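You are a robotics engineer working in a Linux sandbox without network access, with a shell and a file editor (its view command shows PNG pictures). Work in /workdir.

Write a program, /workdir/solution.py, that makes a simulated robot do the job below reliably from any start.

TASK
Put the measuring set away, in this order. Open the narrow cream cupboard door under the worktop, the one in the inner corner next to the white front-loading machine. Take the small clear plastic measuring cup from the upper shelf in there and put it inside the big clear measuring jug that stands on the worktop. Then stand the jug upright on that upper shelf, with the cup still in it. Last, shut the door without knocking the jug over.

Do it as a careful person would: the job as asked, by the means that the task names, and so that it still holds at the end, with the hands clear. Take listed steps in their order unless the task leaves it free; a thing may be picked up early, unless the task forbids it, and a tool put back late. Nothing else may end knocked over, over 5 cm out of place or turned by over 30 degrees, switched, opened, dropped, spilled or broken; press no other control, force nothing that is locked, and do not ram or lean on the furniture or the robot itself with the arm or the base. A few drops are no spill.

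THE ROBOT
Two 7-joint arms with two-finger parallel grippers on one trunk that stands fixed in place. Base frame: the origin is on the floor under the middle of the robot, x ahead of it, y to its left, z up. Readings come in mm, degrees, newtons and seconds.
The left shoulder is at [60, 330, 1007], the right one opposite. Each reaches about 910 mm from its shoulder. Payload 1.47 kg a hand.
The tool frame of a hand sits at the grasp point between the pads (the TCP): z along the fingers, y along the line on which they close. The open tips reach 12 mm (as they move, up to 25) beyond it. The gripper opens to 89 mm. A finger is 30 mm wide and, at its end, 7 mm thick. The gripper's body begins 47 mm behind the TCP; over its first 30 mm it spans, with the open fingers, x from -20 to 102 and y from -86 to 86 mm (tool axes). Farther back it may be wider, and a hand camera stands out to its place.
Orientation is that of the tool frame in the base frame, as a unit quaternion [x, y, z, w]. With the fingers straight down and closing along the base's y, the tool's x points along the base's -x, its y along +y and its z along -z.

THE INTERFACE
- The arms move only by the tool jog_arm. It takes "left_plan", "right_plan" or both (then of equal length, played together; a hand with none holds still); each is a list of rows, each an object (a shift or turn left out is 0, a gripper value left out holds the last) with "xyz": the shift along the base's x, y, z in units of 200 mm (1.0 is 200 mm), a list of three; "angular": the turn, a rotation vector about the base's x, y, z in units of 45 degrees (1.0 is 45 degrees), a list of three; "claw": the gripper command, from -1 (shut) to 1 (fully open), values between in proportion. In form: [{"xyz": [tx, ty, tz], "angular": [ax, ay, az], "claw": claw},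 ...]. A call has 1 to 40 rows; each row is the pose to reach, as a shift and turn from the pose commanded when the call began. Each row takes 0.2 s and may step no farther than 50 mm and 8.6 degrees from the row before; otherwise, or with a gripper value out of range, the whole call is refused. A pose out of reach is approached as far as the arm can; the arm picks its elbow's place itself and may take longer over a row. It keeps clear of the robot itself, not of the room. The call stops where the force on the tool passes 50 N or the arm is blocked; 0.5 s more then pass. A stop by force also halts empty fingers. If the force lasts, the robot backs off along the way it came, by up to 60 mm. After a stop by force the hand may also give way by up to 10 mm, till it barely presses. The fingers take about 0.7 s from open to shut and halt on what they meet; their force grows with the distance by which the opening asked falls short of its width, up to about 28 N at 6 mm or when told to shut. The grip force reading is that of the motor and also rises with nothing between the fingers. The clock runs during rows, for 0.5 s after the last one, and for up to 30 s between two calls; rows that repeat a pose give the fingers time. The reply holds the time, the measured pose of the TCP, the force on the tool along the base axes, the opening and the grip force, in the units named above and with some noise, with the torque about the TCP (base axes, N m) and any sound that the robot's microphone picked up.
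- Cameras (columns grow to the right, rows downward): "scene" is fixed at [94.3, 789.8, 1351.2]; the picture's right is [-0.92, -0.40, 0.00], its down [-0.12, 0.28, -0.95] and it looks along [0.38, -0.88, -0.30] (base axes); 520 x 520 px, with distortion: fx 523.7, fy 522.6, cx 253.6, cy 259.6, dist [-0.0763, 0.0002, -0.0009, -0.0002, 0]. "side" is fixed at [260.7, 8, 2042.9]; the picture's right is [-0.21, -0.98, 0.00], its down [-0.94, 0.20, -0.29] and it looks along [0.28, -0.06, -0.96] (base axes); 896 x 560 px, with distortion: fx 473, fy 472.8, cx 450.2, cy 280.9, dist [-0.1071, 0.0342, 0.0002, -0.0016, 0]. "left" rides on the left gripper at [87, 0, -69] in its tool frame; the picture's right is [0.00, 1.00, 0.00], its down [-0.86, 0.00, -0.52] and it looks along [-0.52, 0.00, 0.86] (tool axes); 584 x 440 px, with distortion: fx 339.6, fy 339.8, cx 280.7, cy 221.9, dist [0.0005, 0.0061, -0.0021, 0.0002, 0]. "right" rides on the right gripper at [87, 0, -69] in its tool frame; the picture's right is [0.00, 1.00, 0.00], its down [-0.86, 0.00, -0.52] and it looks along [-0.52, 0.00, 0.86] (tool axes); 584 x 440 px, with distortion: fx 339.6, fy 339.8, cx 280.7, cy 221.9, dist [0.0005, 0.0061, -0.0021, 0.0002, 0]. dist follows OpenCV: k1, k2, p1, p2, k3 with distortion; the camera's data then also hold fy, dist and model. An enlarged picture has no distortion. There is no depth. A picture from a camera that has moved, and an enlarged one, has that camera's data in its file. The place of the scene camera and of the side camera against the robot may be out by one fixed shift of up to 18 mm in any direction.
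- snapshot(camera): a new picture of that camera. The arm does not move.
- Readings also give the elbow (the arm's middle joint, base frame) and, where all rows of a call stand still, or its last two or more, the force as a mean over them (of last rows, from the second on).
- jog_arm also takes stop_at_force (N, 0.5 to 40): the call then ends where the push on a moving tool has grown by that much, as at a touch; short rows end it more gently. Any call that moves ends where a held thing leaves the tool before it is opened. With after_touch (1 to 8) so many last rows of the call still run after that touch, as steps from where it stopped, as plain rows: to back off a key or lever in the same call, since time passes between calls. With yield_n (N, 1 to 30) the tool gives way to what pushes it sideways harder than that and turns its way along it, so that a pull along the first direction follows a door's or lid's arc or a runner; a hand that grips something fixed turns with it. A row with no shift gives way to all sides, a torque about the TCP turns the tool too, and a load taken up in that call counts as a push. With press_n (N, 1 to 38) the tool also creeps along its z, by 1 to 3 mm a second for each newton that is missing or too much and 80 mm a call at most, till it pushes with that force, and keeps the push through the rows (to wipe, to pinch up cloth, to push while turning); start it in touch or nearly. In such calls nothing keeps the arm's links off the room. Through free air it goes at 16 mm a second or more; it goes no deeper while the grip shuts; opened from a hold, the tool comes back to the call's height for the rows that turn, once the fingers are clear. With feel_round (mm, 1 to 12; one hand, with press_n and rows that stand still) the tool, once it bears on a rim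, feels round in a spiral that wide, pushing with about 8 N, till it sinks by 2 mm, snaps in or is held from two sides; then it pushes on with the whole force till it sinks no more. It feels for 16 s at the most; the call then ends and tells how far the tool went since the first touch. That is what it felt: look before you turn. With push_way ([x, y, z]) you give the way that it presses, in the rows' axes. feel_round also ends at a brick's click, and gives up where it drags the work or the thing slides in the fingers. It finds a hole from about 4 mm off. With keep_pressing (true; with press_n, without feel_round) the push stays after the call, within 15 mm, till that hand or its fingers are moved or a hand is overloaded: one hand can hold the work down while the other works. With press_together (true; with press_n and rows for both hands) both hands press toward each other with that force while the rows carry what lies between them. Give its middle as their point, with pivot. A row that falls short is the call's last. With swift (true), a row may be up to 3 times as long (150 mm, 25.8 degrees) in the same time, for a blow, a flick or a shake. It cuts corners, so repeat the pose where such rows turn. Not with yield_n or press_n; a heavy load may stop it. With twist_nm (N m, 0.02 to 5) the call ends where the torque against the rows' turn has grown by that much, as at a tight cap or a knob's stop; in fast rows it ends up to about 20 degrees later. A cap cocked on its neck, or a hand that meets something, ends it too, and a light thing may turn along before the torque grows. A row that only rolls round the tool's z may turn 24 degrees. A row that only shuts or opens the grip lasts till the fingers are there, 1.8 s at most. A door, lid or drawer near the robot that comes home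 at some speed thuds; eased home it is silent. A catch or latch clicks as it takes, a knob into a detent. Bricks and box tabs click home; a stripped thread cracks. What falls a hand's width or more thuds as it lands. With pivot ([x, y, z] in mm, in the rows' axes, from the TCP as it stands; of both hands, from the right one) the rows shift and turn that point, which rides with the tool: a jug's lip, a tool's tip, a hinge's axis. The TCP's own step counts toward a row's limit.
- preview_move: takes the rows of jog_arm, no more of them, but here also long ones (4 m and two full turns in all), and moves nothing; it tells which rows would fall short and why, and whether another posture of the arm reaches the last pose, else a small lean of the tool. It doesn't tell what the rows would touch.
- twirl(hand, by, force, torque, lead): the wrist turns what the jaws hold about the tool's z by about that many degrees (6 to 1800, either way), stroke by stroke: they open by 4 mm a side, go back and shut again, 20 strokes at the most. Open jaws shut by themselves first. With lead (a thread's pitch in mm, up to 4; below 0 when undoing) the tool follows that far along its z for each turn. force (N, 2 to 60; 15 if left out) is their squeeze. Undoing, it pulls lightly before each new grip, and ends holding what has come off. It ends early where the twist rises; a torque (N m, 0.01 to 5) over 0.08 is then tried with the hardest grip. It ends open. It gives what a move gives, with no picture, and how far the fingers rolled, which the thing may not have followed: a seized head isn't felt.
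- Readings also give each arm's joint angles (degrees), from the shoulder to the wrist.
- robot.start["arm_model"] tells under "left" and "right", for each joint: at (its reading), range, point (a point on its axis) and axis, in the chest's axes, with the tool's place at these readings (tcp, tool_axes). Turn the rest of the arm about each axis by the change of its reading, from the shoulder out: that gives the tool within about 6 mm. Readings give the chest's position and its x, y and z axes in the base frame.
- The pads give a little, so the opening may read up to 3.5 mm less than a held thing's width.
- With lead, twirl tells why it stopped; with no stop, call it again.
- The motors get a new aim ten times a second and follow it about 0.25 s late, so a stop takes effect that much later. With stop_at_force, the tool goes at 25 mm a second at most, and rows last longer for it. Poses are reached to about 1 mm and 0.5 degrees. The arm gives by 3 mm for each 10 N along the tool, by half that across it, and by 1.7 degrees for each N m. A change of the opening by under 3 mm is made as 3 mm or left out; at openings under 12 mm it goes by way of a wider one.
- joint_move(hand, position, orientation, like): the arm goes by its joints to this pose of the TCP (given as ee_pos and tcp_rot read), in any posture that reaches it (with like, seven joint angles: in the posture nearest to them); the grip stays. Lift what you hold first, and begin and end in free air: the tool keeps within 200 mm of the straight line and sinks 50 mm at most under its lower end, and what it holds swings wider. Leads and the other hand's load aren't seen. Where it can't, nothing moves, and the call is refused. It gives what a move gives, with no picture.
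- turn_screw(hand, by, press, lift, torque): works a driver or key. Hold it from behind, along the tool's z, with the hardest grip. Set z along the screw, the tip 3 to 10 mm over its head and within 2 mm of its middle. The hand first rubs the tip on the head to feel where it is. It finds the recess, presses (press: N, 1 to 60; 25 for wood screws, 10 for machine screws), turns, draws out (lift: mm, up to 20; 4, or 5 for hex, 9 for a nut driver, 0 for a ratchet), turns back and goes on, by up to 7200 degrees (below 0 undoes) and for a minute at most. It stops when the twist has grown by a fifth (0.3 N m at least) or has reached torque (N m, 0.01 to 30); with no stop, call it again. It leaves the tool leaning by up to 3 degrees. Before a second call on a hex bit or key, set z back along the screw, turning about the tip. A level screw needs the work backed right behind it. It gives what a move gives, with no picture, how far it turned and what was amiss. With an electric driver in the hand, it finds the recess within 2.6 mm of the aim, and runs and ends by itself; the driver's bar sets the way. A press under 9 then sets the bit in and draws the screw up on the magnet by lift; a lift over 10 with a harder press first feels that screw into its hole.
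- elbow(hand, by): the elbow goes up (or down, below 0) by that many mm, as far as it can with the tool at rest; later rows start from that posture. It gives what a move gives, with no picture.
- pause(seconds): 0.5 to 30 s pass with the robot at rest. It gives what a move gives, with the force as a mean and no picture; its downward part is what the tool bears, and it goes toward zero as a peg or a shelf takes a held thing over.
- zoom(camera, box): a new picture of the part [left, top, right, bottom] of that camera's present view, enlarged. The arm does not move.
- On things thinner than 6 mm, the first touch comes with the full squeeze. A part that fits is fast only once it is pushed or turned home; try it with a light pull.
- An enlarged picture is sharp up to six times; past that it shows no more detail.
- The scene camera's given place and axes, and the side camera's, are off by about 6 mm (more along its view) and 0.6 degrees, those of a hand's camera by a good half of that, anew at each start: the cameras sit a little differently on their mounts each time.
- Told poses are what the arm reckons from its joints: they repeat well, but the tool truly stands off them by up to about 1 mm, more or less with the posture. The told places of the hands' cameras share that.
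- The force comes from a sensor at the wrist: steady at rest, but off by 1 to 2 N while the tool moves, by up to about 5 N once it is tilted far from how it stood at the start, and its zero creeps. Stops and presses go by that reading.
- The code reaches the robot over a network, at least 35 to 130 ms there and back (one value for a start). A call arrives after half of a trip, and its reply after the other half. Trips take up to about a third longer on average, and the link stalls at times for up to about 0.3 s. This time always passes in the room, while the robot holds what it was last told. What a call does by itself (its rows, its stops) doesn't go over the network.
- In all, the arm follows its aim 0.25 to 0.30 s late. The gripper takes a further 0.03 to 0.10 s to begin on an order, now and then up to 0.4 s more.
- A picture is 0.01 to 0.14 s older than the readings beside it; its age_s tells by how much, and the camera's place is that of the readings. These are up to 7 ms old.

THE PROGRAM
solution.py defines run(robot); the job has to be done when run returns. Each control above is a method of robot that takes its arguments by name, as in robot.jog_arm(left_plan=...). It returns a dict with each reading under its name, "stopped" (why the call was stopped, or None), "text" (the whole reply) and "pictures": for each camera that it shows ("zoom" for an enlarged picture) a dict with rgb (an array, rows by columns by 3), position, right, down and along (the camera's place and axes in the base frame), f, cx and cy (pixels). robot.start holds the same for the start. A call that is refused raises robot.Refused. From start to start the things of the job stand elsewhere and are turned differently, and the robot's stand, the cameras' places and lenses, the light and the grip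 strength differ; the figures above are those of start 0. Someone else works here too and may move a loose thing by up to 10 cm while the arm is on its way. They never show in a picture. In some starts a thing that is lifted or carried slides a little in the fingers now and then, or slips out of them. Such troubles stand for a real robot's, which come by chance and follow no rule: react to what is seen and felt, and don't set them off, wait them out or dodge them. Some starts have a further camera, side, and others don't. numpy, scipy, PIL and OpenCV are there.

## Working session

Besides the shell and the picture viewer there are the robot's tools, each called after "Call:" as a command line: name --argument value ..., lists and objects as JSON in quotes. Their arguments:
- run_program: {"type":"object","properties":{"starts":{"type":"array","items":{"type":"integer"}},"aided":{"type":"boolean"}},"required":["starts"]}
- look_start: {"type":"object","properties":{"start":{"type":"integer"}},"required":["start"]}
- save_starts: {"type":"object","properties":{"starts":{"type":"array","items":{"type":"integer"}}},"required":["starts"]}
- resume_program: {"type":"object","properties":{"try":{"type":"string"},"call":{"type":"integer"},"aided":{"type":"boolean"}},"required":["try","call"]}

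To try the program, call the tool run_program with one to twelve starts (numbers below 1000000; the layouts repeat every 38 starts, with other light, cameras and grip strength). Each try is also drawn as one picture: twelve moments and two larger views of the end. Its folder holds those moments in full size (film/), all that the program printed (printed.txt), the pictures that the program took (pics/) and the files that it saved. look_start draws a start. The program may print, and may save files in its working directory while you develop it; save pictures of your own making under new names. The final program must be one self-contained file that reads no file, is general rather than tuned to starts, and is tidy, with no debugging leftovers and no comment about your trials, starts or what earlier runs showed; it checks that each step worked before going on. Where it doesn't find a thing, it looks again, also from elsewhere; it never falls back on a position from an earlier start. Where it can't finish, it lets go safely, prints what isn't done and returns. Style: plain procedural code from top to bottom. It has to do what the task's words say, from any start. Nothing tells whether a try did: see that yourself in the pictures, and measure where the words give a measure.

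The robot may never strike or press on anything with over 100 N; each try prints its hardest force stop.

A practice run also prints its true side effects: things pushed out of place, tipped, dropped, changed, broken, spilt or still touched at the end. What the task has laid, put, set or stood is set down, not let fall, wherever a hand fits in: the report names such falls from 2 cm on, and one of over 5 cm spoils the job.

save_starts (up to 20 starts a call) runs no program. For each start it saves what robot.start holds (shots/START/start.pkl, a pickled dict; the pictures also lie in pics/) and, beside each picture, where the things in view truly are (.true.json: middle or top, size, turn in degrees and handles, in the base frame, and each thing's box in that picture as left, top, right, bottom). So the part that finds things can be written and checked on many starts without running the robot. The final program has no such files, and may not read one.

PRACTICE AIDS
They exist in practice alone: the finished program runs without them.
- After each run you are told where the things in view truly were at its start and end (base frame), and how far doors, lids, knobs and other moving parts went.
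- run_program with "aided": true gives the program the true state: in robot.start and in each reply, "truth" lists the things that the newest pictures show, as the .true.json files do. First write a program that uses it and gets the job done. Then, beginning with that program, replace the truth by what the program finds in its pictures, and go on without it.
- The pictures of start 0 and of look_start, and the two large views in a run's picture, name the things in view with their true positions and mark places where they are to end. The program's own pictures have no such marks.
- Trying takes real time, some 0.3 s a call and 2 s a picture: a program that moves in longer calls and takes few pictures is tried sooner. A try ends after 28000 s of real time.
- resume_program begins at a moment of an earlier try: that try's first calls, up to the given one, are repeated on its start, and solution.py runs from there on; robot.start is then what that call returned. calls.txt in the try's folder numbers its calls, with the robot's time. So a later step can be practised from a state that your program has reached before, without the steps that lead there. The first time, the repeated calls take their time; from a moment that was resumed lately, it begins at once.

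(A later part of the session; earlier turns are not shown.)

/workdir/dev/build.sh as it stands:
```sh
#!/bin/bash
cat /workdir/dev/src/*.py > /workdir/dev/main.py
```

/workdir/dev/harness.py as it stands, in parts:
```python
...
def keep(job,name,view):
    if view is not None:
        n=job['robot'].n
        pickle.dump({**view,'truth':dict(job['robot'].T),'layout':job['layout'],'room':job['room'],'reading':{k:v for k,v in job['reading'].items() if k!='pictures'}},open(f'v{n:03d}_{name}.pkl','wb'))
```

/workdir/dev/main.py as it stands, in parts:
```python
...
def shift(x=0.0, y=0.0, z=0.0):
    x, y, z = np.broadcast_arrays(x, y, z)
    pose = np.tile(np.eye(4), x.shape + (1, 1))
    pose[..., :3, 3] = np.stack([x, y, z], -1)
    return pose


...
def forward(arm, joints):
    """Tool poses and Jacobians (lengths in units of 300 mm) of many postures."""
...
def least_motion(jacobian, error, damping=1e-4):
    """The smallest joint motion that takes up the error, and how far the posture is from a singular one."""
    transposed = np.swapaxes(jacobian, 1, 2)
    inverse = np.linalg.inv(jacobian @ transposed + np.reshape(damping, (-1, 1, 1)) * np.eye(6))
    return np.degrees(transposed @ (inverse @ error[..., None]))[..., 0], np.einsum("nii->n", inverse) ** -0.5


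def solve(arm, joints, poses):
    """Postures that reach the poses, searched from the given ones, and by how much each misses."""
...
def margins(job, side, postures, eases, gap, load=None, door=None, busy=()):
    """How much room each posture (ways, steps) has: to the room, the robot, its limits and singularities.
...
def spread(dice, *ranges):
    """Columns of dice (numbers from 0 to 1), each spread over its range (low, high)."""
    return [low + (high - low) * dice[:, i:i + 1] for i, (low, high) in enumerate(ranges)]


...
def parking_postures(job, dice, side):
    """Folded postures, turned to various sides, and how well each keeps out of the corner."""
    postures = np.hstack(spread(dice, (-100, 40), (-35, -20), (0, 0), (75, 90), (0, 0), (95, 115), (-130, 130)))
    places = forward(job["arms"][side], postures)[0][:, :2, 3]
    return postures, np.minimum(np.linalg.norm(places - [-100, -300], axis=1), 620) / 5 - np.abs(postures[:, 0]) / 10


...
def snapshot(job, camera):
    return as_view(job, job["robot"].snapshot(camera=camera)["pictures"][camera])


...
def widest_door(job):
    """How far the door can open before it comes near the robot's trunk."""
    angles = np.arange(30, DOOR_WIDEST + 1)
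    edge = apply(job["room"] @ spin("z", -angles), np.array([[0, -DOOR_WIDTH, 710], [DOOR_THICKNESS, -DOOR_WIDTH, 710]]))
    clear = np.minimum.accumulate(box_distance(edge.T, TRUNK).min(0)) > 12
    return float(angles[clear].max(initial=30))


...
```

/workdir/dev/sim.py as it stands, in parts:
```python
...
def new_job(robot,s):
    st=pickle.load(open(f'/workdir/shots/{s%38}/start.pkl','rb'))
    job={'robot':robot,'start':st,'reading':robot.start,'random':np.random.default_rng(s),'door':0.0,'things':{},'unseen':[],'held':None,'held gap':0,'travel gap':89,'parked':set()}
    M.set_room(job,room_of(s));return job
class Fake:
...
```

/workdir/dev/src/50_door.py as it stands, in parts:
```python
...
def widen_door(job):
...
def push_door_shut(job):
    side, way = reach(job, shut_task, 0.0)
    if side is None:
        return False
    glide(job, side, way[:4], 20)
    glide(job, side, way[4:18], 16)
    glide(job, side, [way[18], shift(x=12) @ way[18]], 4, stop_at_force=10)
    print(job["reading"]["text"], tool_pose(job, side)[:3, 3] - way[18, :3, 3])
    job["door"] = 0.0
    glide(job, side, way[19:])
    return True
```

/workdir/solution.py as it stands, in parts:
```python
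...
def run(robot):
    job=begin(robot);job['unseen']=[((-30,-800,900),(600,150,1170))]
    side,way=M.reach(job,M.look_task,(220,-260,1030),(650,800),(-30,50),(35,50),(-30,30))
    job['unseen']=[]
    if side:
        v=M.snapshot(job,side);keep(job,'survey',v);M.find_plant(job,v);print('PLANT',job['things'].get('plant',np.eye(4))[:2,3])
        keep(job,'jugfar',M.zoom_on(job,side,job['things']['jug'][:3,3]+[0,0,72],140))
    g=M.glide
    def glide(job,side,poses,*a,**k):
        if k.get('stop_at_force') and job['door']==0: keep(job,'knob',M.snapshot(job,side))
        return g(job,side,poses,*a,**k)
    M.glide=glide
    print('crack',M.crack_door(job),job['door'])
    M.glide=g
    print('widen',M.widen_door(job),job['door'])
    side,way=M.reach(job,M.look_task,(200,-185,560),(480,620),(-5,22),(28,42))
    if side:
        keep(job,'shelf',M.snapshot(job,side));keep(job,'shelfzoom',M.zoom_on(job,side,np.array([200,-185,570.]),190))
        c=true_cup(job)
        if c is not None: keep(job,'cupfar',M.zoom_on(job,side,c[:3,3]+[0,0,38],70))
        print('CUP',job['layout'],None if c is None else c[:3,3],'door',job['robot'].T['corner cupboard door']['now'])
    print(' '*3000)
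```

Call:
run_program --starts '[2,3,6,9,10,13,14,19,22,26,30,8]' --aided true

```text
start 2: the program ran to its end; ended at 86 s after 32 calls; force stops 0; side effects: none; picture: runs/013_start2/film.png
truly, at the start (base frame, mm): corner cupboard door middle [816.0, -190.0, 530.0], turned to 0.0 degrees (shut 0.0, open 72.0); measuring jug middle [626.0, -443.0, 1008.0], turned 145.0 degrees
truly, at the end (base frame, mm): corner cupboard door middle [773.0, 16.0, 530.0], turned to 70.5 degrees (shut 0.0, open 72.0); egg water measure middle [996.0, -419.0, 571.0], turned 78.0 degrees; measuring jug middle [626.0, -443.0, 1008.0], turned 145.0 degrees; top corner cupboard shelf top [1035.0, -408.0, 533.0], turned -135.0 degrees; tumble dryer power button middle [831.0, 62.0, 762.0], slid to -0.0 (shut 0.0, open 2.0); tumble dryer start button middle [874.0, 20.0, 762.0], slid to -0.0 (shut 0.0, open 2.0); tumble dryer programme dial middle [709.0, 173.0, 778.0], turned to -0.0 degrees (shut 0.0, open 300.0)
truly, parts that move: corner cupboard door turns from 0 (shut) to 72 (open) degrees: 0 at the start, 0 to 70.5 on the way, 70.5 at the end; tumble dryer start button slides from 0 (shut) to 2 (open) mm: -0 at the start, -0 to -0 on the way, -0 at the end; tumble dryer power button slides from 0 (shut) to 2 (open) mm: -0 at the start, -0 to -0 on the way, -0 at the end; tumble dryer programme dial turns from 0 (shut) to 300 (open) degrees: -0 at the start, -0 to -0 on the way, -0 at the end; tumble dryer door turns from 0 (shut) to 100 (open) degrees: 0 at the start, 0 to 0 on the way, 0 at the end

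start 3: the program ran to its end; ended at 74 s after 30 calls; force stops 0; side effects: none; picture: runs/013_start3/film.png
truly, at the start (base frame, mm): corner cupboard door middle [604.0, -190.0, 530.0], turned to 0.0 degrees (shut 0.0, open 72.0); measuring jug middle [755.0, -468.0, 1008.0], turned -127.0 degrees
truly, at the end (base frame, mm): corner cupboard door middle [561.0, 17.0, 530.0], turned to 70.6 degrees (shut 0.0, open 72.0); egg water measure middle [833.0, -312.0, 571.0], turned -107.0 degrees; measuring jug middle [755.0, -468.0, 1008.0], turned -127.0 degrees; top corner cupboard shelf top [823.0, -408.0, 533.0], turned -135.0 degrees; tumble dryer start button middle [662.0, 20.0, 762.0], slid to -0.0 (shut 0.0, open 2.0); tumble dryer programme dial middle [497.0, 173.0, 778.0], turned to -0.0 degrees (shut 0.0, open 300.0)
truly, parts that move: corner cupboard door turns from 0 (shut) to 72 (open) degrees: 0 at the start, 0 to 70.6 on the way, 70.6 at the end; tumble dryer programme dial turns from 0 (shut) to 300 (open) degrees: -0 at the start, -0 to -0 on the way, -0 at the end; tumble dryer power button slides from 0 (shut) to 2 (open) mm: -0 at the start, -0 to -0 on the way, -0 at the end; tumble dryer start button slides from 0 (shut) to 2 (open) mm: -0 at the start, -0 to -0 on the way, -0 at the end; tumble dryer door turns from 0 (shut) to 100 (open) degrees: 0 at the start, 0 to 0 on the way, 0 at the end

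start 6: the program ran to its end; ended at 70 s after 30 calls; force stops 0; side effects: none; picture: runs/013_start6/film.png
truly, at the start (base frame, mm): corner cupboard door middle [675.0, -190.0, 530.0], turned to 0.0 degrees (shut 0.0, open 72.0); measuring jug middle [742.0, -182.0, 1008.0], turned -167.0 degrees
truly, at the end (base frame, mm): corner cupboard door middle [630.0, 13.0, 530.0], turned to 69.5 degrees (shut 0.0, open 72.0); egg water measure middle [804.0, -496.0, 571.0], turned 171.0 degrees; measuring jug middle [742.0, -182.0, 1008.0], turned -167.0 degrees; top corner cupboard shelf top [894.0, -408.0, 533.0], turned -135.0 degrees; tumble dryer start button middle [732.0, 20.0, 762.0], slid to -0.0 (shut 0.0, open 2.0); tumble dryer power button middle [690.0, 62.0, 762.0], slid to -0.0 (shut 0.0, open 2.0); tumble dryer programme dial middle [568.0, 173.0, 778.0], turned to -0.0 degrees (shut 0.0, open 300.0)
truly, parts that move: corner cupboard door turns from 0 (shut) to 72 (open) degrees: 0 at the start, 0 to 69.5 on the way, 69.5 at the end; dishwasher door turns from 0 (shut) to 88 (open) degrees: -0 at the start, -0 to -0 on the way, -0 at the end; tumble dryer start button slides from 0 (shut) to 2 (open) mm: -0 at the start, -0 to -0 on the way, -0 at the end; tumble dryer power button slides from 0 (shut) to 2 (open) mm: -0 at the start, -0 to -0 on the way, -0 at the end; tumble dryer programme dial turns from 0 (shut) to 300 (open) degrees: -0 at the start, -0 to -0 on the way, -0 at the end; tumble dryer door turns from 0 (shut) to 100 (open) degrees: 0 at the start, 0 to 0 on the way, 0 at the end

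start 9: the program ran to its end; ended at 68 s after 31 calls; force stops 0; side effects: none; picture: runs/013_start9/film.png
truly, at the start (base frame, mm): corner cupboard door middle [746.0, 22.0, 530.0], turned to 0.0 degrees (shut 0.0, open 72.0); measuring jug middle [674.0, -141.0, 1008.0], turned -172.0 degrees
truly, at the end (base frame, mm): corner cupboard door middle [701.0, 225.0, 530.0], turned to 69.5 degrees (shut 0.0, open 72.0); egg water measure middle [901.0, -307.0, 571.0], turned -47.0 degrees; measuring jug middle [674.0, -141.0, 1008.0], turned -172.0 degrees; top corner cupboard shelf top [964.0, -196.0, 533.0], turned -135.0 degrees; tumble dryer power button middle [761.0, 274.0, 762.0], slid to -0.0 (shut 0.0, open 2.0); tumble dryer start button middle [803.0, 232.0, 762.0], slid to -0.0 (shut 0.0, open 2.0); tumble dryer programme dial middle [638.0, 385.0, 778.0], turned to -0.0 degrees (shut 0.0, open 300.0)
truly, parts that move: corner cupboard door turns from 0 (shut) to 72 (open) degrees: 0 at the start, 0 to 69.5 on the way, 69.5 at the end; tumble dryer start button slides from 0 (shut) to 2 (open) mm: -0 at the start, -0 to -0 on the way, -0 at the end; tumble dryer power button slides from 0 (shut) to 2 (open) mm: -0 at the start, -0 to -0 on the way, -0 at the end; tumble dryer programme dial turns from 0 (shut) to 300 (open) degrees: -0 at the start, -0 to -0 on the way, -0 at the end; tumble dryer door turns from 0 (shut) to 100 (open) degrees: 0 at the start, 0 to 0 on the way, 0 at the end

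start 10: the program ran to its end; ended at 72 s after 29 calls; force stops 0; side effects: none; picture: runs/013_start10/film.png
truly, at the start (base frame, mm): corner cupboard door middle [604.0, -120.0, 530.0], turned to 0.0 degrees (shut 0.0, open 72.0); measuring jug middle [853.0, -32.0, 1008.0], turned 23.0 degrees
truly, at the end (base frame, mm): corner cupboard door middle [561.0, 88.0, 530.0], turned to 70.8 degrees (shut 0.0, open 72.0); egg water measure middle [842.0, -408.0, 571.0], turned 33.0 degrees; measuring jug middle [853.0, -32.0, 1008.0], turned 23.0 degrees; top corner cupboard shelf top [823.0, -337.0, 533.0], turned -135.0 degrees; tumble dryer programme dial middle [497.0, 244.0, 778.0], turned to -0.0 degrees (shut 0.0, open 300.0); potted thyme middle [757.0, -372.0, 1046.0], turned -135.0 degrees
truly, parts that move: corner cupboard door turns from 0 (shut) to 72 (open) degrees: 0 at the start, 0 to 70.8 on the way, 70.8 at the end; tumble dryer power button slides from 0 (shut) to 2 (open) mm: -0 at the start, -0 to -0 on the way, -0 at the end; tumble dryer start button slides from 0 (shut) to 2 (open) mm: -0 at the start, -0 to -0 on the way, -0 at the end; tumble dryer programme dial turns from 0 (shut) to 300 (open) degrees: -0 at the start, -0 to -0 on the way, -0 at the end; washing machine start button slides from 0 (shut) to 2 (open) mm: -0 at the start, -0 to -0 on the way, -0 at the end; tumble dryer door turns from 0 (shut) to 100 (open) degrees: 0 at the start, 0 to 0 on the way, 0 at the end

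start 13: the program ran to its end; ended at 69 s after 30 calls; force stops 0; side effects: none; picture: runs/013_start13/film.png
truly, at the start (base frame, mm): corner cupboard door middle [612.0, 343.0, 530.0], turned to 0.0 degrees (shut 0.0, open 72.0); measuring jug middle [662.0, 270.0, 1008.0], turned -62.0 degrees
truly, at the end (base frame, mm): corner cupboard door middle [435.0, 458.0, 530.0], turned to 70.4 degrees (shut 0.0, open 72.0); egg water measure middle [898.0, 405.0, 571.0], turned 87.0 degrees; measuring jug middle [662.0, 270.0, 1008.0], turned -62.0 degrees; top corner cupboard shelf top [921.0, 343.0, 533.0], turned -90.0 degrees; tumble dryer power button middle [444.0, 532.0, 762.0], slid to -0.0 (shut 0.0, open 2.0); tumble dryer start button middle [504.0, 532.0, 762.0], slid to -0.0 (shut 0.0, open 2.0); tumble dryer programme dial middle [279.0, 524.0, 778.0], turned to -0.0 degrees (shut 0.0, open 300.0)
truly, parts that move: corner cupboard door turns from 0 (shut) to 72 (open) degrees: 0 at the start, 0 to 70.4 on the way, 70.4 at the end; tumble dryer start button slides from 0 (shut) to 2 (open) mm: -0 at the start, -0 to -0 on the way, -0 at the end; tumble dryer power button slides from 0 (shut) to 2 (open) mm: -0 at the start, -0 to -0 on the way, -0 at the end; tumble dryer programme dial turns from 0 (shut) to 300 (open) degrees: -0 at the start, -0 to -0 on the way, -0 at the end; washing machine start button slides from 0 (shut) to 2 (open) mm: -0 at the start, -0 to -0 on the way, -0 at the end; tumble dryer door turns from 0 (shut) to 100 (open) degrees: 0 at the start, 0 to 0 on the way, 0 at the end

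start 14: the program ran to its end; ended at 70 s after 29 calls; force stops 0; side effects: none; picture: runs/013_start14/film.png
truly, at the start (base frame, mm): corner cupboard door middle [604.0, -190.0, 530.0], turned to 0.0 degrees (shut 0.0, open 72.0); measuring jug middle [403.0, -495.0, 1008.0], turned 74.0 degrees
truly, at the end (base frame, mm): corner cupboard door middle [560.0, 16.0, 530.0], turned to 70.2 degrees (shut 0.0, open 72.0); egg water measure middle [797.0, -469.0, 571.0], turned -16.0 degrees; measuring jug middle [403.0, -495.0, 1008.0], turned 74.0 degrees; top corner cupboard shelf top [823.0, -408.0, 533.0], turned -135.0 degrees; tumble dryer power button middle [619.0, 62.0, 762.0], slid to -0.0 (shut 0.0, open 2.0); tumble dryer start button middle [662.0, 20.0, 762.0], slid to -0.0 (shut 0.0, open 2.0); tumble dryer programme dial middle [497.0, 173.0, 778.0], turned to -0.0 degrees (shut 0.0, open 300.0)
truly, parts that move: corner cupboard door turns from 0 (shut) to 72 (open) degrees: 0 at the start, 0 to 70.2 on the way, 70.2 at the end; tumble dryer programme dial turns from 0 (shut) to 300 (open) degrees: -0 at the start, -0 to -0 on the way, -0 at the end; tumble dryer power button slides from 0 (shut) to 2 (open) mm: -0 at the start, -0 to -0 on the way, -0 at the end; tumble dryer start button slides from 0 (shut) to 2 (open) mm: -0 at the start, -0 to -0 on the way, -0 at the end; washing machine start button slides from 0 (shut) to 2 (open) mm: -0 at the start, -0 to -0 on the way, -0 at the end; tumble dryer door turns from 0 (shut) to 100 (open) degrees: 0 at the start, 0 to 0 on the way, 0 at the end

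start 19: the program ran to its end; ended at 69 s after 30 calls; force stops 0; side effects: none; picture: runs/013_start19/film.png
truly, at the start (base frame, mm): corner cupboard door middle [710.0, -84.0, 530.0], turned to 0.0 degrees (shut 0.0, open 72.0); measuring jug middle [523.0, -353.0, 1008.0], turned 120.0 degrees
truly, at the end (base frame, mm): corner cupboard door middle [667.0, 123.0, 530.0], turned to 70.6 degrees (shut 0.0, open 72.0); egg water measure middle [890.0, -444.0, 571.0], turned -129.0 degrees; measuring jug middle [523.0, -353.0, 1008.0], turned 120.0 degrees; top corner cupboard shelf top [929.0, -302.0, 533.0], turned -135.0 degrees; tumble dryer power button middle [725.0, 168.0, 762.0], slid to -0.0 (shut 0.0, open 2.0); tumble dryer start button middle [768.0, 126.0, 762.0], slid to -0.0 (shut 0.0, open 2.0); tumble dryer programme dial middle [603.0, 279.0, 778.0], turned to -0.0 degrees (shut 0.0, open 300.0)
truly, parts that move: corner cupboard door turns from 0 (shut) to 72 (open) degrees: 0 at the start, 0 to 70.6 on the way, 70.6 at the end; tumble dryer programme dial turns from 0 (shut) to 300 (open) degrees: -0 at the start, -0 to -0 on the way, -0 at the end; tumble dryer power button slides from 0 (shut) to 2 (open) mm: -0 at the start, -0 to -0 on the way, -0 at the end; tumble dryer start button slides from 0 (shut) to 2 (open) mm: -0 at the start, -0 to -0 on the way, -0 at the end; washing machine start button slides from 0 (shut) to 2 (open) mm: -0 at the start, -0 to -0 on the way, -0 at the end; tumble dryer door turns from 0 (shut) to 100 (open) degrees: 0 at the start, 0 to 0 on the way, 0 at the end

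start 22: the program ran to its end; ended at 72 s after 29 calls; force stops 0; side effects: none; picture: runs/013_start22/film.png
truly, at the start (base frame, mm): corner cupboard door middle [675.0, -261.0, 530.0], turned to 0.0 degrees (shut 0.0, open 72.0); measuring jug middle [610.0, -421.0, 1008.0], turned 144.0 degrees
truly, at the end (base frame, mm): corner cupboard door middle [631.0, -55.0, 530.0], turned to 70.2 degrees (shut 0.0, open 72.0); egg water measure middle [791.0, -409.0, 571.0], turned -22.0 degrees; measuring jug middle [610.0, -421.0, 1008.0], turned 144.0 degrees; top corner cupboard shelf top [894.0, -479.0, 533.0], turned -135.0 degrees; tumble dryer start button middle [732.0, -51.0, 762.0], slid to -0.0 (shut 0.0, open 2.0); tumble dryer power button middle [690.0, -9.0, 762.0], slid to -0.0 (shut 0.0, open 2.0); tumble dryer programme dial middle [568.0, 102.0, 778.0], turned to -0.0 degrees (shut 0.0, open 300.0)
truly, parts that move: corner cupboard door turns from 0 (shut) to 72 (open) degrees: 0 at the start, 0 to 70.2 on the way, 70.2 at the end; dishwasher door turns from 0 (shut) to 88 (open) degrees: -0 at the start, -0 to -0 on the way, -0 at the end; tumble dryer start button slides from 0 (shut) to 2 (open) mm: -0 at the start, -0 to -0 on the way, -0 at the end; tumble dryer power button slides from 0 (shut) to 2 (open) mm: -0 at the start, -0 to -0 on the way, -0 at the end; tumble dryer programme dial turns from 0 (shut) to 300 (open) degrees: -0 at the start, -0 to -0 on the way, -0 at the end; tumble dryer door turns from 0 (shut) to 100 (open) degrees: 0 at the start, 0 to 0 on the way, 0 at the end; washing machine start button slides from 0 (shut) to 2 (open) mm: -0 at the start, -0 to -0 on the way, -0 at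 the end

start 26: the program ran to its end; ended at 85 s after 30 calls; force stops 0; side effects: none; picture: runs/013_start26/film.png
truly, at the start (base frame, mm): corner cupboard door middle [512.0, 343.0, 530.0], turned to 0.0 degrees (shut 0.0, open 72.0); measuring jug middle [670.0, 536.0, 1008.0], turned 170.0 degrees
truly, at the end (base frame, mm): corner cupboard door middle [351.0, 426.0, 530.0], turned to 59.2 degrees (shut 0.0, open 72.0); egg water measure middle [668.0, 438.0, 571.0], turned 32.0 degrees; measuring jug middle [670.0, 536.0, 1008.0], turned 170.0 degrees; top corner cupboard shelf top [821.0, 343.0, 533.0], turned -90.0 degrees; tumble dryer start button middle [404.0, 532.0, 762.0], slid to -0.0 (shut 0.0, open 2.0); tumble dryer programme dial middle [179.0, 524.0, 778.0], turned to -0.0 degrees (shut 0.0, open 300.0)
truly, parts that move: corner cupboard door turns from 0 (shut) to 72 (open) degrees: 0 at the start, 0 to 59.2 on the way, 59.2 at the end; tumble dryer start button slides from 0 (shut) to 2 (open) mm: -0 at the start, -0 to -0 on the way, -0 at the end; tumble dryer programme dial turns from 0 (shut) to 300 (open) degrees: -0 at the start, -0 to -0 on the way, -0 at the end; dishwasher door turns from 0 (shut) to 88 (open) degrees: -0 at the start, -0 to -0 on the way, -0 at the end

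start 30: the program ran to its end; ended at 66 s after 29 calls; force stops 0; side effects: none; picture: runs/013_start30/film.png
truly, at the start (base frame, mm): corner cupboard door middle [675.0, -120.0, 530.0], turned to 0.0 degrees (shut 0.0, open 72.0); measuring jug middle [861.0, -412.0, 1008.0], turned -26.0 degrees
truly, at the end (base frame, mm): corner cupboard door middle [631.0, 87.0, 530.0], turned to 70.6 degrees (shut 0.0, open 72.0); egg water measure middle [788.0, -341.0, 571.0], turned -49.0 degrees; measuring jug middle [861.0, -412.0, 1008.0], turned -26.0 degrees; top corner cupboard shelf top [893.0, -337.0, 533.0], turned -135.0 degrees; tumble dryer programme dial middle [567.0, 244.0, 778.0], turned to -0.0 degrees (shut 0.0, open 300.0)
truly, parts that move: corner cupboard door turns from 0 (shut) to 72 (open) degrees: 0 at the start, 0 to 70.6 on the way, 70.6 at the end; tumble dryer start button slides from 0 (shut) to 2 (open) mm: -0 at the start, -0 to -0 on the way, -0 at the end; tumble dryer power button slides from 0 (shut) to 2 (open) mm: -0 at the start, -0 to -0 on the way, -0 at the end; tumble dryer programme dial turns from 0 (shut) to 300 (open) degrees: -0 at the start, -0 to -0 on the way, -0 at the end; tumble dryer door turns from 0 (shut) to 100 (open) degrees: 0 at the start, 0 to 0 on the way, 0 at the end; washing machine start button slides from 0 (shut) to 2 (open) mm: -0 at the start, -0 to -0 on the way, -0 at the end

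start 8: the program ran to its end; ended at 70 s after 29 calls; force stops 0; side effects: none; picture: runs/013_start8/film.png
truly, at the start (base frame, mm): corner cupboard door middle [604.0, -120.0, 530.0], turned to 0.0 degrees (shut 0.0, open 72.0); measuring jug middle [710.0, -168.0, 1008.0], turned 178.0 degrees; potted thyme middle [577.0, -450.0, 1046.0], turned -135.0 degrees
truly, at the end (base frame, mm): corner cupboard door middle [560.0, 85.0, 530.0], turned to 69.7 degrees (shut 0.0, open 72.0); egg water measure middle [719.0, -410.0, 571.0], turned 159.0 degrees; measuring jug middle [710.0, -168.0, 1008.0], turned 178.0 degrees; top corner cupboard shelf top [823.0, -337.0, 533.0], turned -135.0 degrees; tumble dryer start button middle [662.0, 90.0, 762.0], slid to -0.0 (shut 0.0, open 2.0); tumble dryer power button middle [619.0, 133.0, 762.0], slid to -0.0 (shut 0.0, open 2.0); tumble dryer programme dial middle [497.0, 244.0, 778.0], turned to -0.0 degrees (shut 0.0, open 300.0); potted thyme middle [577.0, -450.0, 1046.0], turned -135.0 degrees
truly, parts that move: corner cupboard door turns from 0 (shut) to 72 (open) degrees: 0 at the start, 0 to 69.7 on the way, 69.7 at the end; tumble dryer programme dial turns from 0 (shut) to 300 (open) degrees: -0 at the start, -0 to -0 on the way, -0 at the end; tumble dryer power button slides from 0 (shut) to 2 (open) mm: -0 at the start, -0 to -0 on the way, -0 at the end; tumble dryer start button slides from 0 (shut) to 2 (open) mm: -0 at the start, -0 to -0 on the way, -0 at the end; tumble dryer door turns from 0 (shut) to 100 (open) degrees: 0 at the start, 0 to 0 on the way, 0 at the end
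```

```bash
cd /workdir; for d in runs/013_*; do echo $d $(grep -h "PLANT\|CUP\|STOP\|None\|heard" $d/printed.txt | cut -c1-170 | sed 's/jog_arm.*F//' | tr '\n' '|'); done
```

```text
runs/013_start10 PLANT [ 295. -255.]|CUP 10 [ 379. -219.2 533. ] door 70.8|
runs/013_start13 PLANT [ 285. -485.]|CUP 13 [ 293. -120. 533.] door 70.4|
runs/013_start14 PLANT [ 305. -570.]|CUP 14 [ 340.1 -244. 533. ] door 70.2|
runs/013_start19 PLANT [ 300. -495.]|CUP 19 [ 388.2 -310.4 533. ] door 70.6|
runs/013_start2 PLANT [ 300. -490.]|CUP 2 [ 295.6 -217.8 533. ] door 70.5|
runs/013_start22 PLANT [ 285. -325.]|CUP 22 [ 193.7 -205.1 533. ] door 70.2|
runs/013_start26 PLANT [ 290. -300.]|CUP 26 [163. -87. 533.] door 59.2|
runs/013_start3 PLANT [ 300. -600.]|CUP 3 [ 254.6 -107.5 533. ] door 70.6|
runs/013_start30 PLANT [ 290. -585.]|CUP 30 [ 244. -259.5 533. ] door 70.6|
runs/013_start6 PLANT [ 420. -425.]|CUP 6 [ 314.7 -307.6 533. ] door 69.5|
runs/013_start8 PLANT [ 215. -430.]|CUP 8 [ 293.4 -307.6 533. ] door 69.7|
runs/013_start9 PLANT [ 300. -635.]|CUP 9 [ 349.3 -305.5 533. ] door 69.5|
```

```bash
cd /workdir/dev; cat > cups.py <<'E'
CUPS={0:(211,-133),1:(211,-175),2:(296,-218),3:(255,-107),6:(315,-308),8:(293,-308),9:(349,-305),10:(379,-219),13:(293,-120),14:(340,-244),19:(388,-310),22:(194,-205),26:(163,-87),30:(244,-260)}
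E
cat > env.py <<'E'
"""How deep can a pose family get?  Evolution on (dice, joints)."""
from diag import *
def deepest(job,side,maker,need=4,gens=25,ease=0.035,verbose=False):
    other=M.SIDES[side=='left'];P,l=M.parking_postures(job,job['random'].random((200,7)),other)
    job={**job,'reading':{**job['reading'],other+'_joint angles':P[np.argmax(l)]}}
    R=job['random'];arm=job['arms'][side];N=2500
    dice=R.random((N,8));q=R.uniform(*arm['range'],(N,7));best=(-999,None)
    for g in range(gens):
        poses,val,gap,load=maker(dice)
        q,err=M.solve(arm,q,poses);ok=np.argsort(err)[:max(20,min(500,(err<3e-3).sum()))]
        dice,q,val,err,poses=dice[ok],q[ok],val[ok],err[ok],poses[ok]
        e=M.least_motion(M.forward(arm,q)[1],np.zeros((len(q),6)))[1]
        m=M.margins(job,side,q[:,None],e+0.09-ease,gap,load)[:,0]
        sc=val-6*np.maximum(need-m,0)-3000*np.maximum(err-3e-3,0)
        good=(m>need-1)&(err<3e-3)
        if good.any() and val[good].max()>best[0]:
            i=np.flatnonzero(good)[val[good].argmax()];best=(val[i],dice[i],q[i],poses[i],e[i])
        p=np.resize(np.argsort(-sc-R.gumbel(0,25/(1+g),len(sc)))[:30],300)
        sg=R.uniform(0,0.12,(300,1))*0.93**g;sg[:30]=0
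        dice=np.clip(dice[p]+R.normal(size=(300,8))*sg,0,1);q=q[p]+R.normal(size=(300,7))*sg*150
    return best
def direct(v):
    def maker(d):
        u,yaw,pitch,flip,roll=[x[:,0] for x in M.spread(d,(0,450),(-30,50),(5,55),(0,1),(-8,8))]
        return M.shift(u,v,533+60)@M.aim(yaw,pitch,roll+180*(flip>.5))@M.shift(z=-8),u,58,None
    return maker
E
cat > t4.py <<'E'
from env import *
from cups import CUPS
import sys
for s in list(CUPS)[int(sys.argv[1])::2]:
    job=new_job(Fake(s),s);job['door']=M.widest_door(job);u,v=CUPS[s]
    print(s,np.round(job['base'][:2,3]),(u,v),[round(deepest(job,h,direct(v))[0]) for h in M.SIDES],'mid',[round(deepest(job,h,direct(-200))[0]) for h in M.SIDES],flush=True)
E
export OMP_NUM_THREADS=1; time (python3 t4.py 0 > /tmp/a & python3 t4.py 1 > /tmp/b; wait); cat /tmp/a /tmp/b | sort -n
```

```text
0 [-505. -526.] (211, -133) [112, 300] mid [119, 326]
1 [-555. -476.] (211, -175) [69, 335] mid [71, 345]
2 [-705. -626.] (296, -218) [-999, 122] mid [-999, 103]
3 [-555. -476.] (255, -107) [62, 297] mid [71, 345]
6 [-605. -525.] (315, -308) [17, 285] mid [19, 279]
8 [-505. -526.] (293, -308) [116, 333] mid [118, 328]
9 [-505. -725.] (349, -305) [95, 74] mid [82, 119]
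10 [-505. -526.] (379, -219) [120, 330] mid [119, 327]
13 [-605. -525.] (293, -120) [264, -999] mid [270, -999]
14 [-555. -476.] (340, -244) [69, 355] mid [71, 344]
19 [-555. -626.] (388, -310) [55, 64] mid [57, 209]
22 [-655. -475.] (194, -205) [-999, 283] mid [-999, 279]
26 [-505. -525.] (163, -87) [362, -999] mid [370, 43]
30 [-554. -576.] (244, -260) [69, 281] mid [63, 264]
real	0m23.186s
user	0m45.451s
sys	0m0.265s
```

```bash
cd /workdir; python3 - <<'E'
s=open('solution.py').read()
s=s.replace("""    print('widen',M.widen_door(job),job['door'])
""","""    act=[h for h in M.SIDES if h not in job['parked']][0]
    keep(job,'ajar',M.snapshot(job,act))
    print('widen',M.widen_door(job),job['door'])
""").replace("""    print(' '*3000)""","""    print('shut',M.push_door_shut(job))
    act=[h for h in M.SIDES if h not in job['parked']][0]
    keep(job,'shut',M.snapshot(job,act))
    print(' '*3000)""")
open('solution.py','w').write(s)
s=open('dev/src/50_door.py').read()
s=s.replace('print(job["reading"]["text"], tool_pose','print("HOME", tool_pose').replace('glide(job, side, way[4:18], 16)','glide(job, side, way[4:17], 16)').replace('[way[18], shift(x=12) @ way[18]]','[way[17], way[18], shift(x=12) @ way[18]]')
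open('dev/src/50_door.py','w').write(s)
E
dev/build.sh
```

```text
(no output)
```

Call:
run_program --starts '[4,5,7,11,12,15,16,17,18,20,21,23]' --aided true

```text
start 4: the program ran to its end; ended at 98 s after 39 calls; force stops 0; side effects: none; picture: runs/014_start4/film.png
truly, at the start (base frame, mm): corner cupboard door middle [604.0, -120.0, 530.0], turned to 0.0 degrees (shut 0.0, open 72.0); measuring jug middle [642.0, -237.0, 1008.0], turned -163.0 degrees
truly, at the end (base frame, mm): corner cupboard door middle [604.0, -120.0, 530.0], turned to -0.0 degrees (shut 0.0, open 72.0); egg water measure middle [747.0, -177.0, 571.0], turned -129.0 degrees; measuring jug middle [642.0, -237.0, 1008.0], turned -163.0 degrees; tumble dryer start button middle [662.0, 90.0, 762.0], slid to -0.0 (shut 0.0, open 2.0); tumble dryer power button middle [619.0, 133.0, 762.0], slid to -0.0 (shut 0.0, open 2.0); tumble dryer programme dial middle [497.0, 244.0, 778.0], turned to -0.0 degrees (shut 0.0, open 300.0)
truly, parts that move: corner cupboard door turns from 0 (shut) to 72 (open) degrees: 0 at the start, 0 to 70.7 on the way, -0 at the end; tumble dryer power button slides from 0 (shut) to 2 (open) mm: -0 at the start, -0 to -0 on the way, -0 at the end; tumble dryer programme dial turns from 0 (shut) to 300 (open) degrees: -0 at the start, -0 to -0 on the way, -0 at the end; tumble dryer start button slides from 0 (shut) to 2 (open) mm: -0 at the start, -0 to -0 on the way, -0 at the end; washing machine start button slides from 0 (shut) to 2 (open) mm: -0 at the start, -0 to -0 on the way, -0 at the end; tumble dryer door turns from 0 (shut) to 100 (open) degrees: 0 at the start, 0 to 0 on the way, 0 at the end

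start 5: the program ran to its end; ended at 90 s after 38 calls; force stops 0; side effects: none; picture: runs/014_start5/film.png
truly, at the start (base frame, mm): corner cupboard door middle [604.0, -120.0, 530.0], turned to 0.0 degrees (shut 0.0, open 72.0); measuring jug middle [824.0, -247.0, 1008.0], turned 59.0 degrees
truly, at the end (base frame, mm): corner cupboard door middle [604.0, -120.0, 530.0], turned to -0.0 degrees (shut 0.0, open 72.0); egg water measure middle [863.0, -269.0, 571.0], turned -66.0 degrees; measuring jug middle [824.0, -247.0, 1008.0], turned 59.0 degrees; top corner cupboard shelf top [823.0, -337.0, 533.0], turned -135.0 degrees; tumble dryer start button middle [662.0, 90.0, 762.0], slid to -0.0 (shut 0.0, open 2.0); tumble dryer power button middle [619.0, 133.0, 762.0], slid to -0.0 (shut 0.0, open 2.0); tumble dryer programme dial middle [497.0, 244.0, 778.0], turned to -0.0 degrees (shut 0.0, open 300.0)
truly, parts that move: corner cupboard door turns from 0 (shut) to 72 (open) degrees: 0 at the start, 0 to 69.8 on the way, -0 at the end; tumble dryer power button slides from 0 (shut) to 2 (open) mm: -0 at the start, -0 to -0 on the way, -0 at the end; tumble dryer programme dial turns from 0 (shut) to 300 (open) degrees: -0 at the start, -0 to -0 on the way, -0 at the end; tumble dryer start button slides from 0 (shut) to 2 (open) mm: -0 at the start, -0 to -0 on the way, -0 at the end; tumble dryer door turns from 0 (shut) to 100 (open) degrees: 0 at the start, 0 to 0 on the way, 0 at the end

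start 7: the program ran to its end; ended at 94 s after 38 calls; force stops 0; side effects: none; picture: runs/014_start7/film.png
truly, at the start (base frame, mm): corner cupboard door middle [604.0, -190.0, 530.0], turned to 0.0 degrees (shut 0.0, open 72.0); measuring jug middle [778.0, -97.0, 1008.0], turned 123.0 degrees
truly, at the end (base frame, mm): corner cupboard door middle [604.0, -190.0, 530.0], turned to -0.0 degrees (shut 0.0, open 72.0); egg water measure middle [873.0, -326.0, 571.0], turned -95.0 degrees; measuring jug middle [778.0, -97.0, 1008.0], turned 123.0 degrees; tumble dryer start button middle [662.0, 20.0, 762.0], slid to -0.0 (shut 0.0, open 2.0); tumble dryer programme dial middle [497.0, 173.0, 778.0], turned to -0.0 degrees (shut 0.0, open 300.0); potted thyme middle [686.0, -513.0, 1046.0], turned -135.0 degrees
truly, parts that move: corner cupboard door turns from 0 (shut) to 72 (open) degrees: 0 at the start, 0 to 70.1 on the way, -0 at the end; tumble dryer power button slides from 0 (shut) to 2 (open) mm: -0 at the start, -0 to -0 on the way, -0 at the end; tumble dryer start button slides from 0 (shut) to 2 (open) mm: -0 at the start, -0 to -0 on the way, -0 at the end; tumble dryer programme dial turns from 0 (shut) to 300 (open) degrees: -0 at the start, -0 to -0 on the way, -0 at the end; tumble dryer door turns from 0 (shut) to 100 (open) degrees: 0 at the start, 0 to 0 on the way, 0 at the end

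start 11: the program ran to its end; ended at 92 s after 39 calls; force stops 0; side effects: none; picture: runs/014_start11/film.png
truly, at the start (base frame, mm): corner cupboard door middle [604.0, -190.0, 530.0], turned to 0.0 degrees (shut 0.0, open 72.0); measuring jug middle [638.0, -189.0, 1008.0], turned 39.0 degrees
truly, at the end (base frame, mm): corner cupboard door middle [604.0, -190.0, 530.0], turned to -0.0 degrees (shut 0.0, open 72.0); egg water measure middle [778.0, -175.0, 571.0], turned -165.0 degrees; measuring jug middle [638.0, -189.0, 1008.0], turned 39.0 degrees; tumble dryer start button middle [662.0, 20.0, 762.0], slid to -0.0 (shut 0.0, open 2.0); tumble dryer power button middle [619.0, 62.0, 762.0], slid to -0.0 (shut 0.0, open 2.0); tumble dryer programme dial middle [497.0, 173.0, 778.0], turned to -0.0 degrees (shut 0.0, open 300.0); potted thyme middle [570.0, -513.0, 1046.0], turned -135.0 degrees
truly, parts that move: corner cupboard door turns from 0 (shut) to 72 (open) degrees: 0 at the start, 0 to 69.7 on the way, -0 at the end; tumble dryer programme dial turns from 0 (shut) to 300 (open) degrees: -0 at the start, -0 to -0 on the way, -0 at the end; tumble dryer power button slides from 0 (shut) to 2 (open) mm: -0 at the start, -0 to -0 on the way, -0 at the end; tumble dryer start button slides from 0 (shut) to 2 (open) mm: -0 at the start, -0 to -0 on the way, -0 at the end; washing machine start button slides from 0 (shut) to 2 (open) mm: -0 at the start, -0 to -0 on the way, -0 at the end; tumble dryer door turns from 0 (shut) to 100 (open) degrees: 0 at the start, 0 to 0 on the way, 0 at the end

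start 12: the program ran to its end; ended at 89 s after 39 calls; force stops 0; side effects: none; picture: runs/014_start12/film.png
truly, at the start (base frame, mm): corner cupboard door middle [675.0, -49.0, 530.0], turned to 0.0 degrees (shut 0.0, open 72.0); measuring jug middle [578.0, -236.0, 1008.0], turned 87.0 degrees
truly, at the end (base frame, mm): corner cupboard door middle [675.0, -49.0, 530.0], turned to -0.0 degrees (shut 0.0, open 72.0); egg water measure middle [832.0, -346.0, 571.0], turned -72.0 degrees; measuring jug middle [578.0, -236.0, 1008.0], turned 87.0 degrees; tumble dryer start button middle [732.0, 161.0, 762.0], slid to -0.0 (shut 0.0, open 2.0); tumble dryer power button middle [690.0, 204.0, 762.0], slid to -0.0 (shut 0.0, open 2.0); tumble dryer programme dial middle [567.0, 315.0, 778.0], turned to -0.0 degrees (shut 0.0, open 300.0)
truly, parts that move: corner cupboard door turns from 0 (shut) to 72 (open) degrees: 0 at the start, 0 to 69.8 on the way, -0 at the end; tumble dryer programme dial turns from 0 (shut) to 300 (open) degrees: -0 at the start, -0 to -0 on the way, -0 at the end; tumble dryer power button slides from 0 (shut) to 2 (open) mm: -0 at the start, -0 to -0 on the way, -0 at the end; tumble dryer start button slides from 0 (shut) to 2 (open) mm: -0 at the start, -0 to -0 on the way, -0 at the end; washing machine start button slides from 0 (shut) to 2 (open) mm: -0 at the start, -0 to -0 on the way, -0 at the end; tumble dryer door turns from 0 (shut) to 100 (open) degrees: 0 at the start, 0 to 0 on the way, 0 at the end

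start 15: the program ran to its end; ended at 91 s after 38 calls; force stops 0; side effects: none; picture: runs/014_start15/film.png
truly, at the start (base frame, mm): corner cupboard door middle [604.0, -120.0, 530.0], turned to 0.0 degrees (shut 0.0, open 72.0); measuring jug middle [654.0, -150.0, 1008.0], turned 162.0 degrees
truly, at the end (base frame, mm): corner cupboard door middle [604.0, -120.0, 530.0], turned to -0.0 degrees (shut 0.0, open 72.0); egg water measure middle [651.0, -358.0, 571.0], turned -26.0 degrees; measuring jug middle [654.0, -150.0, 1008.0], turned 162.0 degrees; tumble dryer start button middle [662.0, 90.0, 762.0], slid to -0.0 (shut 0.0, open 2.0); tumble dryer programme dial middle [497.0, 244.0, 778.0], turned to -0.0 degrees (shut 0.0, open 300.0); potted thyme middle [715.0, -414.0, 1046.0], turned -135.0 degrees
truly, parts that move: corner cupboard door turns from 0 (shut) to 72 (open) degrees: 0 at the start, 0 to 69.6 on the way, -0 at the end; tumble dryer start button slides from 0 (shut) to 2 (open) mm: -0 at the start, -0 to -0 on the way, -0 at the end; tumble dryer power button slides from 0 (shut) to 2 (open) mm: -0 at the start, -0 to -0 on the way, -0 at the end; tumble dryer programme dial turns from 0 (shut) to 300 (open) degrees: -0 at the start, -0 to -0 on the way, -0 at the end; washing machine start button slides from 0 (shut) to 2 (open) mm: -0 at the start, -0 to -0 on the way, -0 at the end; tumble dryer door turns from 0 (shut) to 100 (open) degrees: 0 at the start, 0 to 0 on the way, 0 at the end

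start 16: the program ran to its end; ended at 97 s after 38 calls; force stops 0; side effects: none; picture: runs/014_start16/film.png
truly, at the start (base frame, mm): corner cupboard door middle [604.0, -120.0, 530.0], turned to 0.0 degrees (shut 0.0, open 72.0); measuring jug middle [732.0, -65.0, 1008.0], turned -145.0 degrees
truly, at the end (base frame, mm): corner cupboard door middle [604.0, -120.0, 530.0], turned to -0.0 degrees (shut 0.0, open 72.0); egg water measure middle [878.0, -313.0, 571.0], turned -1.0 degrees; measuring jug middle [732.0, -65.0, 1008.0], turned -145.0 degrees; top corner cupboard shelf top [823.0, -337.0, 533.0], turned -135.0 degrees; tumble dryer start button middle [662.0, 90.0, 762.0], slid to -0.0 (shut 0.0, open 2.0); tumble dryer power button middle [619.0, 133.0, 762.0], slid to -0.0 (shut 0.0, open 2.0); tumble dryer programme dial middle [497.0, 244.0, 778.0], turned to -0.0 degrees (shut 0.0, open 300.0)
truly, parts that move: corner cupboard door turns from 0 (shut) to 72 (open) degrees: 0 at the start, 0 to 69.9 on the way, -0 at the end; tumble dryer power button slides from 0 (shut) to 2 (open) mm: -0 at the start, -0 to -0 on the way, -0 at the end; tumble dryer programme dial turns from 0 (shut) to 300 (open) degrees: -0 at the start, -0 to -0 on the way, -0 at the end; tumble dryer start button slides from 0 (shut) to 2 (open) mm: -0 at the start, -0 to -0 on the way, -0 at the end; dishwasher door turns from 0 (shut) to 88 (open) degrees: -0 at the start, -0 to -0 on the way, -0 at the end; tumble dryer door turns from 0 (shut) to 100 (open) degrees: 0 at the start, 0 to 0 on the way, 0 at the end

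start 17: the program ran to its end; ended at 94 s after 41 calls; force stops 0; side effects: none; picture: runs/014_start17/film.png
truly, at the start (base frame, mm): corner cupboard door middle [604.0, -120.0, 530.0], turned to 0.0 degrees (shut 0.0, open 72.0); measuring jug middle [807.0, -357.0, 1008.0], turned 139.0 degrees
truly, at the end (base frame, mm): corner cupboard door middle [604.0, -120.0, 530.0], turned to -0.0 degrees (shut 0.0, open 72.0); egg water measure middle [663.0, -365.0, 571.0], turned -91.0 degrees; measuring jug middle [807.0, -357.0, 1008.0], turned 139.0 degrees; tumble dryer start button middle [662.0, 90.0, 762.0], slid to -0.0 (shut 0.0, open 2.0); tumble dryer power button middle [619.0, 133.0, 762.0], slid to -0.0 (shut 0.0, open 2.0); tumble dryer programme dial middle [497.0, 244.0, 778.0], turned to -0.0 degrees (shut 0.0, open 300.0)
truly, parts that move: corner cupboard door turns from 0 (shut) to 72 (open) degrees: 0 at the start, 0 to 70.2 on the way, -0 at the end; tumble dryer power button slides from 0 (shut) to 2 (open) mm: -0 at the start, -0 to -0 on the way, -0 at the end; tumble dryer programme dial turns from 0 (shut) to 300 (open) degrees: -0 at the start, -0 to -0 on the way, -0 at the end; tumble dryer start button slides from 0 (shut) to 2 (open) mm: -0 at the start, -0 to -0 on the way, -0 at the end; washing machine start button slides from 0 (shut) to 2 (open) mm: -0 at the start, -0 to -0 on the way, -0 at the end; tumble dryer door turns from 0 (shut) to 100 (open) degrees: 0 at the start, 0 to 0 on the way, 0 at the end

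start 18: the program ran to its end; ended at 100 s after 38 calls; force stops 0; side effects: none; picture: runs/014_start18/film.png
truly, at the start (base frame, mm): corner cupboard door middle [604.0, -120.0, 530.0], turned to 0.0 degrees (shut 0.0, open 72.0); measuring jug middle [669.0, -425.0, 1008.0], turned 81.0 degrees
truly, at the end (base frame, mm): corner cupboard door middle [604.0, -120.0, 530.0], turned to -0.0 degrees (shut 0.0, open 72.0); egg water measure middle [819.0, -392.0, 571.0], turned -179.0 degrees; measuring jug middle [669.0, -425.0, 1008.0], turned 81.0 degrees; tumble dryer programme dial middle [497.0, 244.0, 778.0], turned to -0.0 degrees (shut 0.0, open 300.0)
truly, parts that move: corner cupboard door turns from 0 (shut) to 72 (open) degrees: 0 at the start, 0 to 70.5 on the way, -0 at the end; tumble dryer programme dial turns from 0 (shut) to 300 (open) degrees: -0 at the start, -0 to -0 on the way, -0 at the end; tumble dryer power button slides from 0 (shut) to 2 (open) mm: -0 at the start, -0 to -0 on the way, -0 at the end; tumble dryer start button slides from 0 (shut) to 2 (open) mm: -0 at the start, -0 to -0 on the way, -0 at the end; tumble dryer door turns from 0 (shut) to 100 (open) degrees: 0 at the start, 0 to 0 on the way, 0 at the end

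start 20: the program ran to its end; ended at 97 s after 39 calls; force stops 0; side effects: none; picture: runs/014_start20/film.png
truly, at the start (base frame, mm): corner cupboard door middle [604.0, -190.0, 530.0], turned to 0.0 degrees (shut 0.0, open 72.0); measuring jug middle [787.0, -84.0, 1008.0], turned -64.0 degrees
truly, at the end (base frame, mm): corner cupboard door middle [604.0, -190.0, 530.0], turned to -0.0 degrees (shut 0.0, open 72.0); egg water measure middle [733.0, -335.0, 571.0], turned 103.0 degrees; measuring jug middle [787.0, -84.0, 1008.0], turned -64.0 degrees; top corner cupboard shelf top [823.0, -408.0, 533.0], turned -135.0 degrees; tumble dryer start button middle [662.0, 20.0, 762.0], slid to -0.0 (shut 0.0, open 2.0); tumble dryer programme dial middle [497.0, 173.0, 778.0], turned to -0.0 degrees (shut 0.0, open 300.0); potted thyme middle [744.0, -456.0, 1046.0], turned -135.0 degrees
truly, parts that move: corner cupboard door turns from 0 (shut) to 72 (open) degrees: 0 at the start, 0 to 70.1 on the way, -0 at the end; tumble dryer start button slides from 0 (shut) to 2 (open) mm: -0 at the start, -0 to -0 on the way, -0 at the end; tumble dryer power button slides from 0 (shut) to 2 (open) mm: -0 at the start, -0 to -0 on the way, -0 at the end; tumble dryer programme dial turns from 0 (shut) to 300 (open) degrees: -0 at the start, -0 to -0 on the way, -0 at the end; tumble dryer door turns from 0 (shut) to 100 (open) degrees: 0 at the start, 0 to 0 on the way, 0 at the end

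start 21: the program ran to its end; ended at 94 s after 39 calls; force stops 0; side effects: none; picture: runs/014_start21/film.png
truly, at the start (base frame, mm): corner cupboard door middle [710.0, -84.0, 530.0], turned to 0.0 degrees (shut 0.0, open 72.0); measuring jug middle [775.0, -295.0, 1008.0], turned -154.0 degrees
truly, at the end (base frame, mm): corner cupboard door middle [710.0, -84.0, 530.0], turned to -0.0 degrees (shut 0.0, open 72.0); egg water measure middle [829.0, -93.0, 571.0], turned -126.0 degrees; measuring jug middle [775.0, -295.0, 1008.0], turned -154.0 degrees; tumble dryer start button middle [768.0, 126.0, 762.0], slid to -0.0 (shut 0.0, open 2.0); tumble dryer power button middle [725.0, 168.0, 762.0], slid to -0.0 (shut 0.0, open 2.0); tumble dryer programme dial middle [603.0, 279.0, 778.0], turned to -0.0 degrees (shut 0.0, open 300.0)
truly, parts that move: corner cupboard door turns from 0 (shut) to 72 (open) degrees: 0 at the start, 0 to 69.5 on the way, -0 at the end; tumble dryer programme dial turns from 0 (shut) to 300 (open) degrees: -0 at the start, -0 to -0 on the way, -0 at the end; tumble dryer power button slides from 0 (shut) to 2 (open) mm: -0 at the start, -0 to -0 on the way, -0 at the end; tumble dryer start button slides from 0 (shut) to 2 (open) mm: -0 at the start, -0 to -0 on the way, -0 at the end; tumble dryer door turns from 0 (shut) to 100 (open) degrees: 0 at the start, 0 to 0 on the way, 0 at the end

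start 23: the program ran to its end; ended at 97 s after 38 calls; force stops 0; side effects: none; picture: runs/014_start23/film.png
truly, at the start (base frame, mm): corner cupboard door middle [675.0, -190.0, 530.0], turned to 0.0 degrees (shut 0.0, open 72.0); measuring jug middle [768.0, -206.0, 1008.0], turned -14.0 degrees
truly, at the end (base frame, mm): corner cupboard door middle [675.0, -190.0, 530.0], turned to -0.0 degrees (shut 0.0, open 72.0); egg water measure middle [800.0, -490.0, 571.0], turned 142.0 degrees; measuring jug middle [768.0, -206.0, 1008.0], turned -14.0 degrees; tumble dryer start button middle [732.0, 20.0, 762.0], slid to -0.0 (shut 0.0, open 2.0); tumble dryer power button middle [690.0, 62.0, 762.0], slid to -0.0 (shut 0.0, open 2.0); tumble dryer programme dial middle [568.0, 173.0, 778.0], turned to -0.0 degrees (shut 0.0, open 300.0)
truly, parts that move: corner cupboard door turns from 0 (shut) to 72 (open) degrees: 0 at the start, 0 to 69.5 on the way, -0 at the end; tumble dryer programme dial turns from 0 (shut) to 300 (open) degrees: -0 at the start, -0 to -0 on the way, -0 at the end; tumble dryer start button slides from 0 (shut) to 2 (open) mm: -0 at the start, -0 to -0 on the way, -0 at the end; tumble dryer power button slides from 0 (shut) to 2 (open) mm: -0 at the start, -0 to -0 on the way, -0 at the end; washing machine start button slides from 0 (shut) to 2 (open) mm: -0 at the start, -0 to -0 on the way, -0 at the end; tumble dryer door turns from 0 (shut) to 100 (open) degrees: 0 at the start, 0 to 0 on the way, 0 at the end
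```

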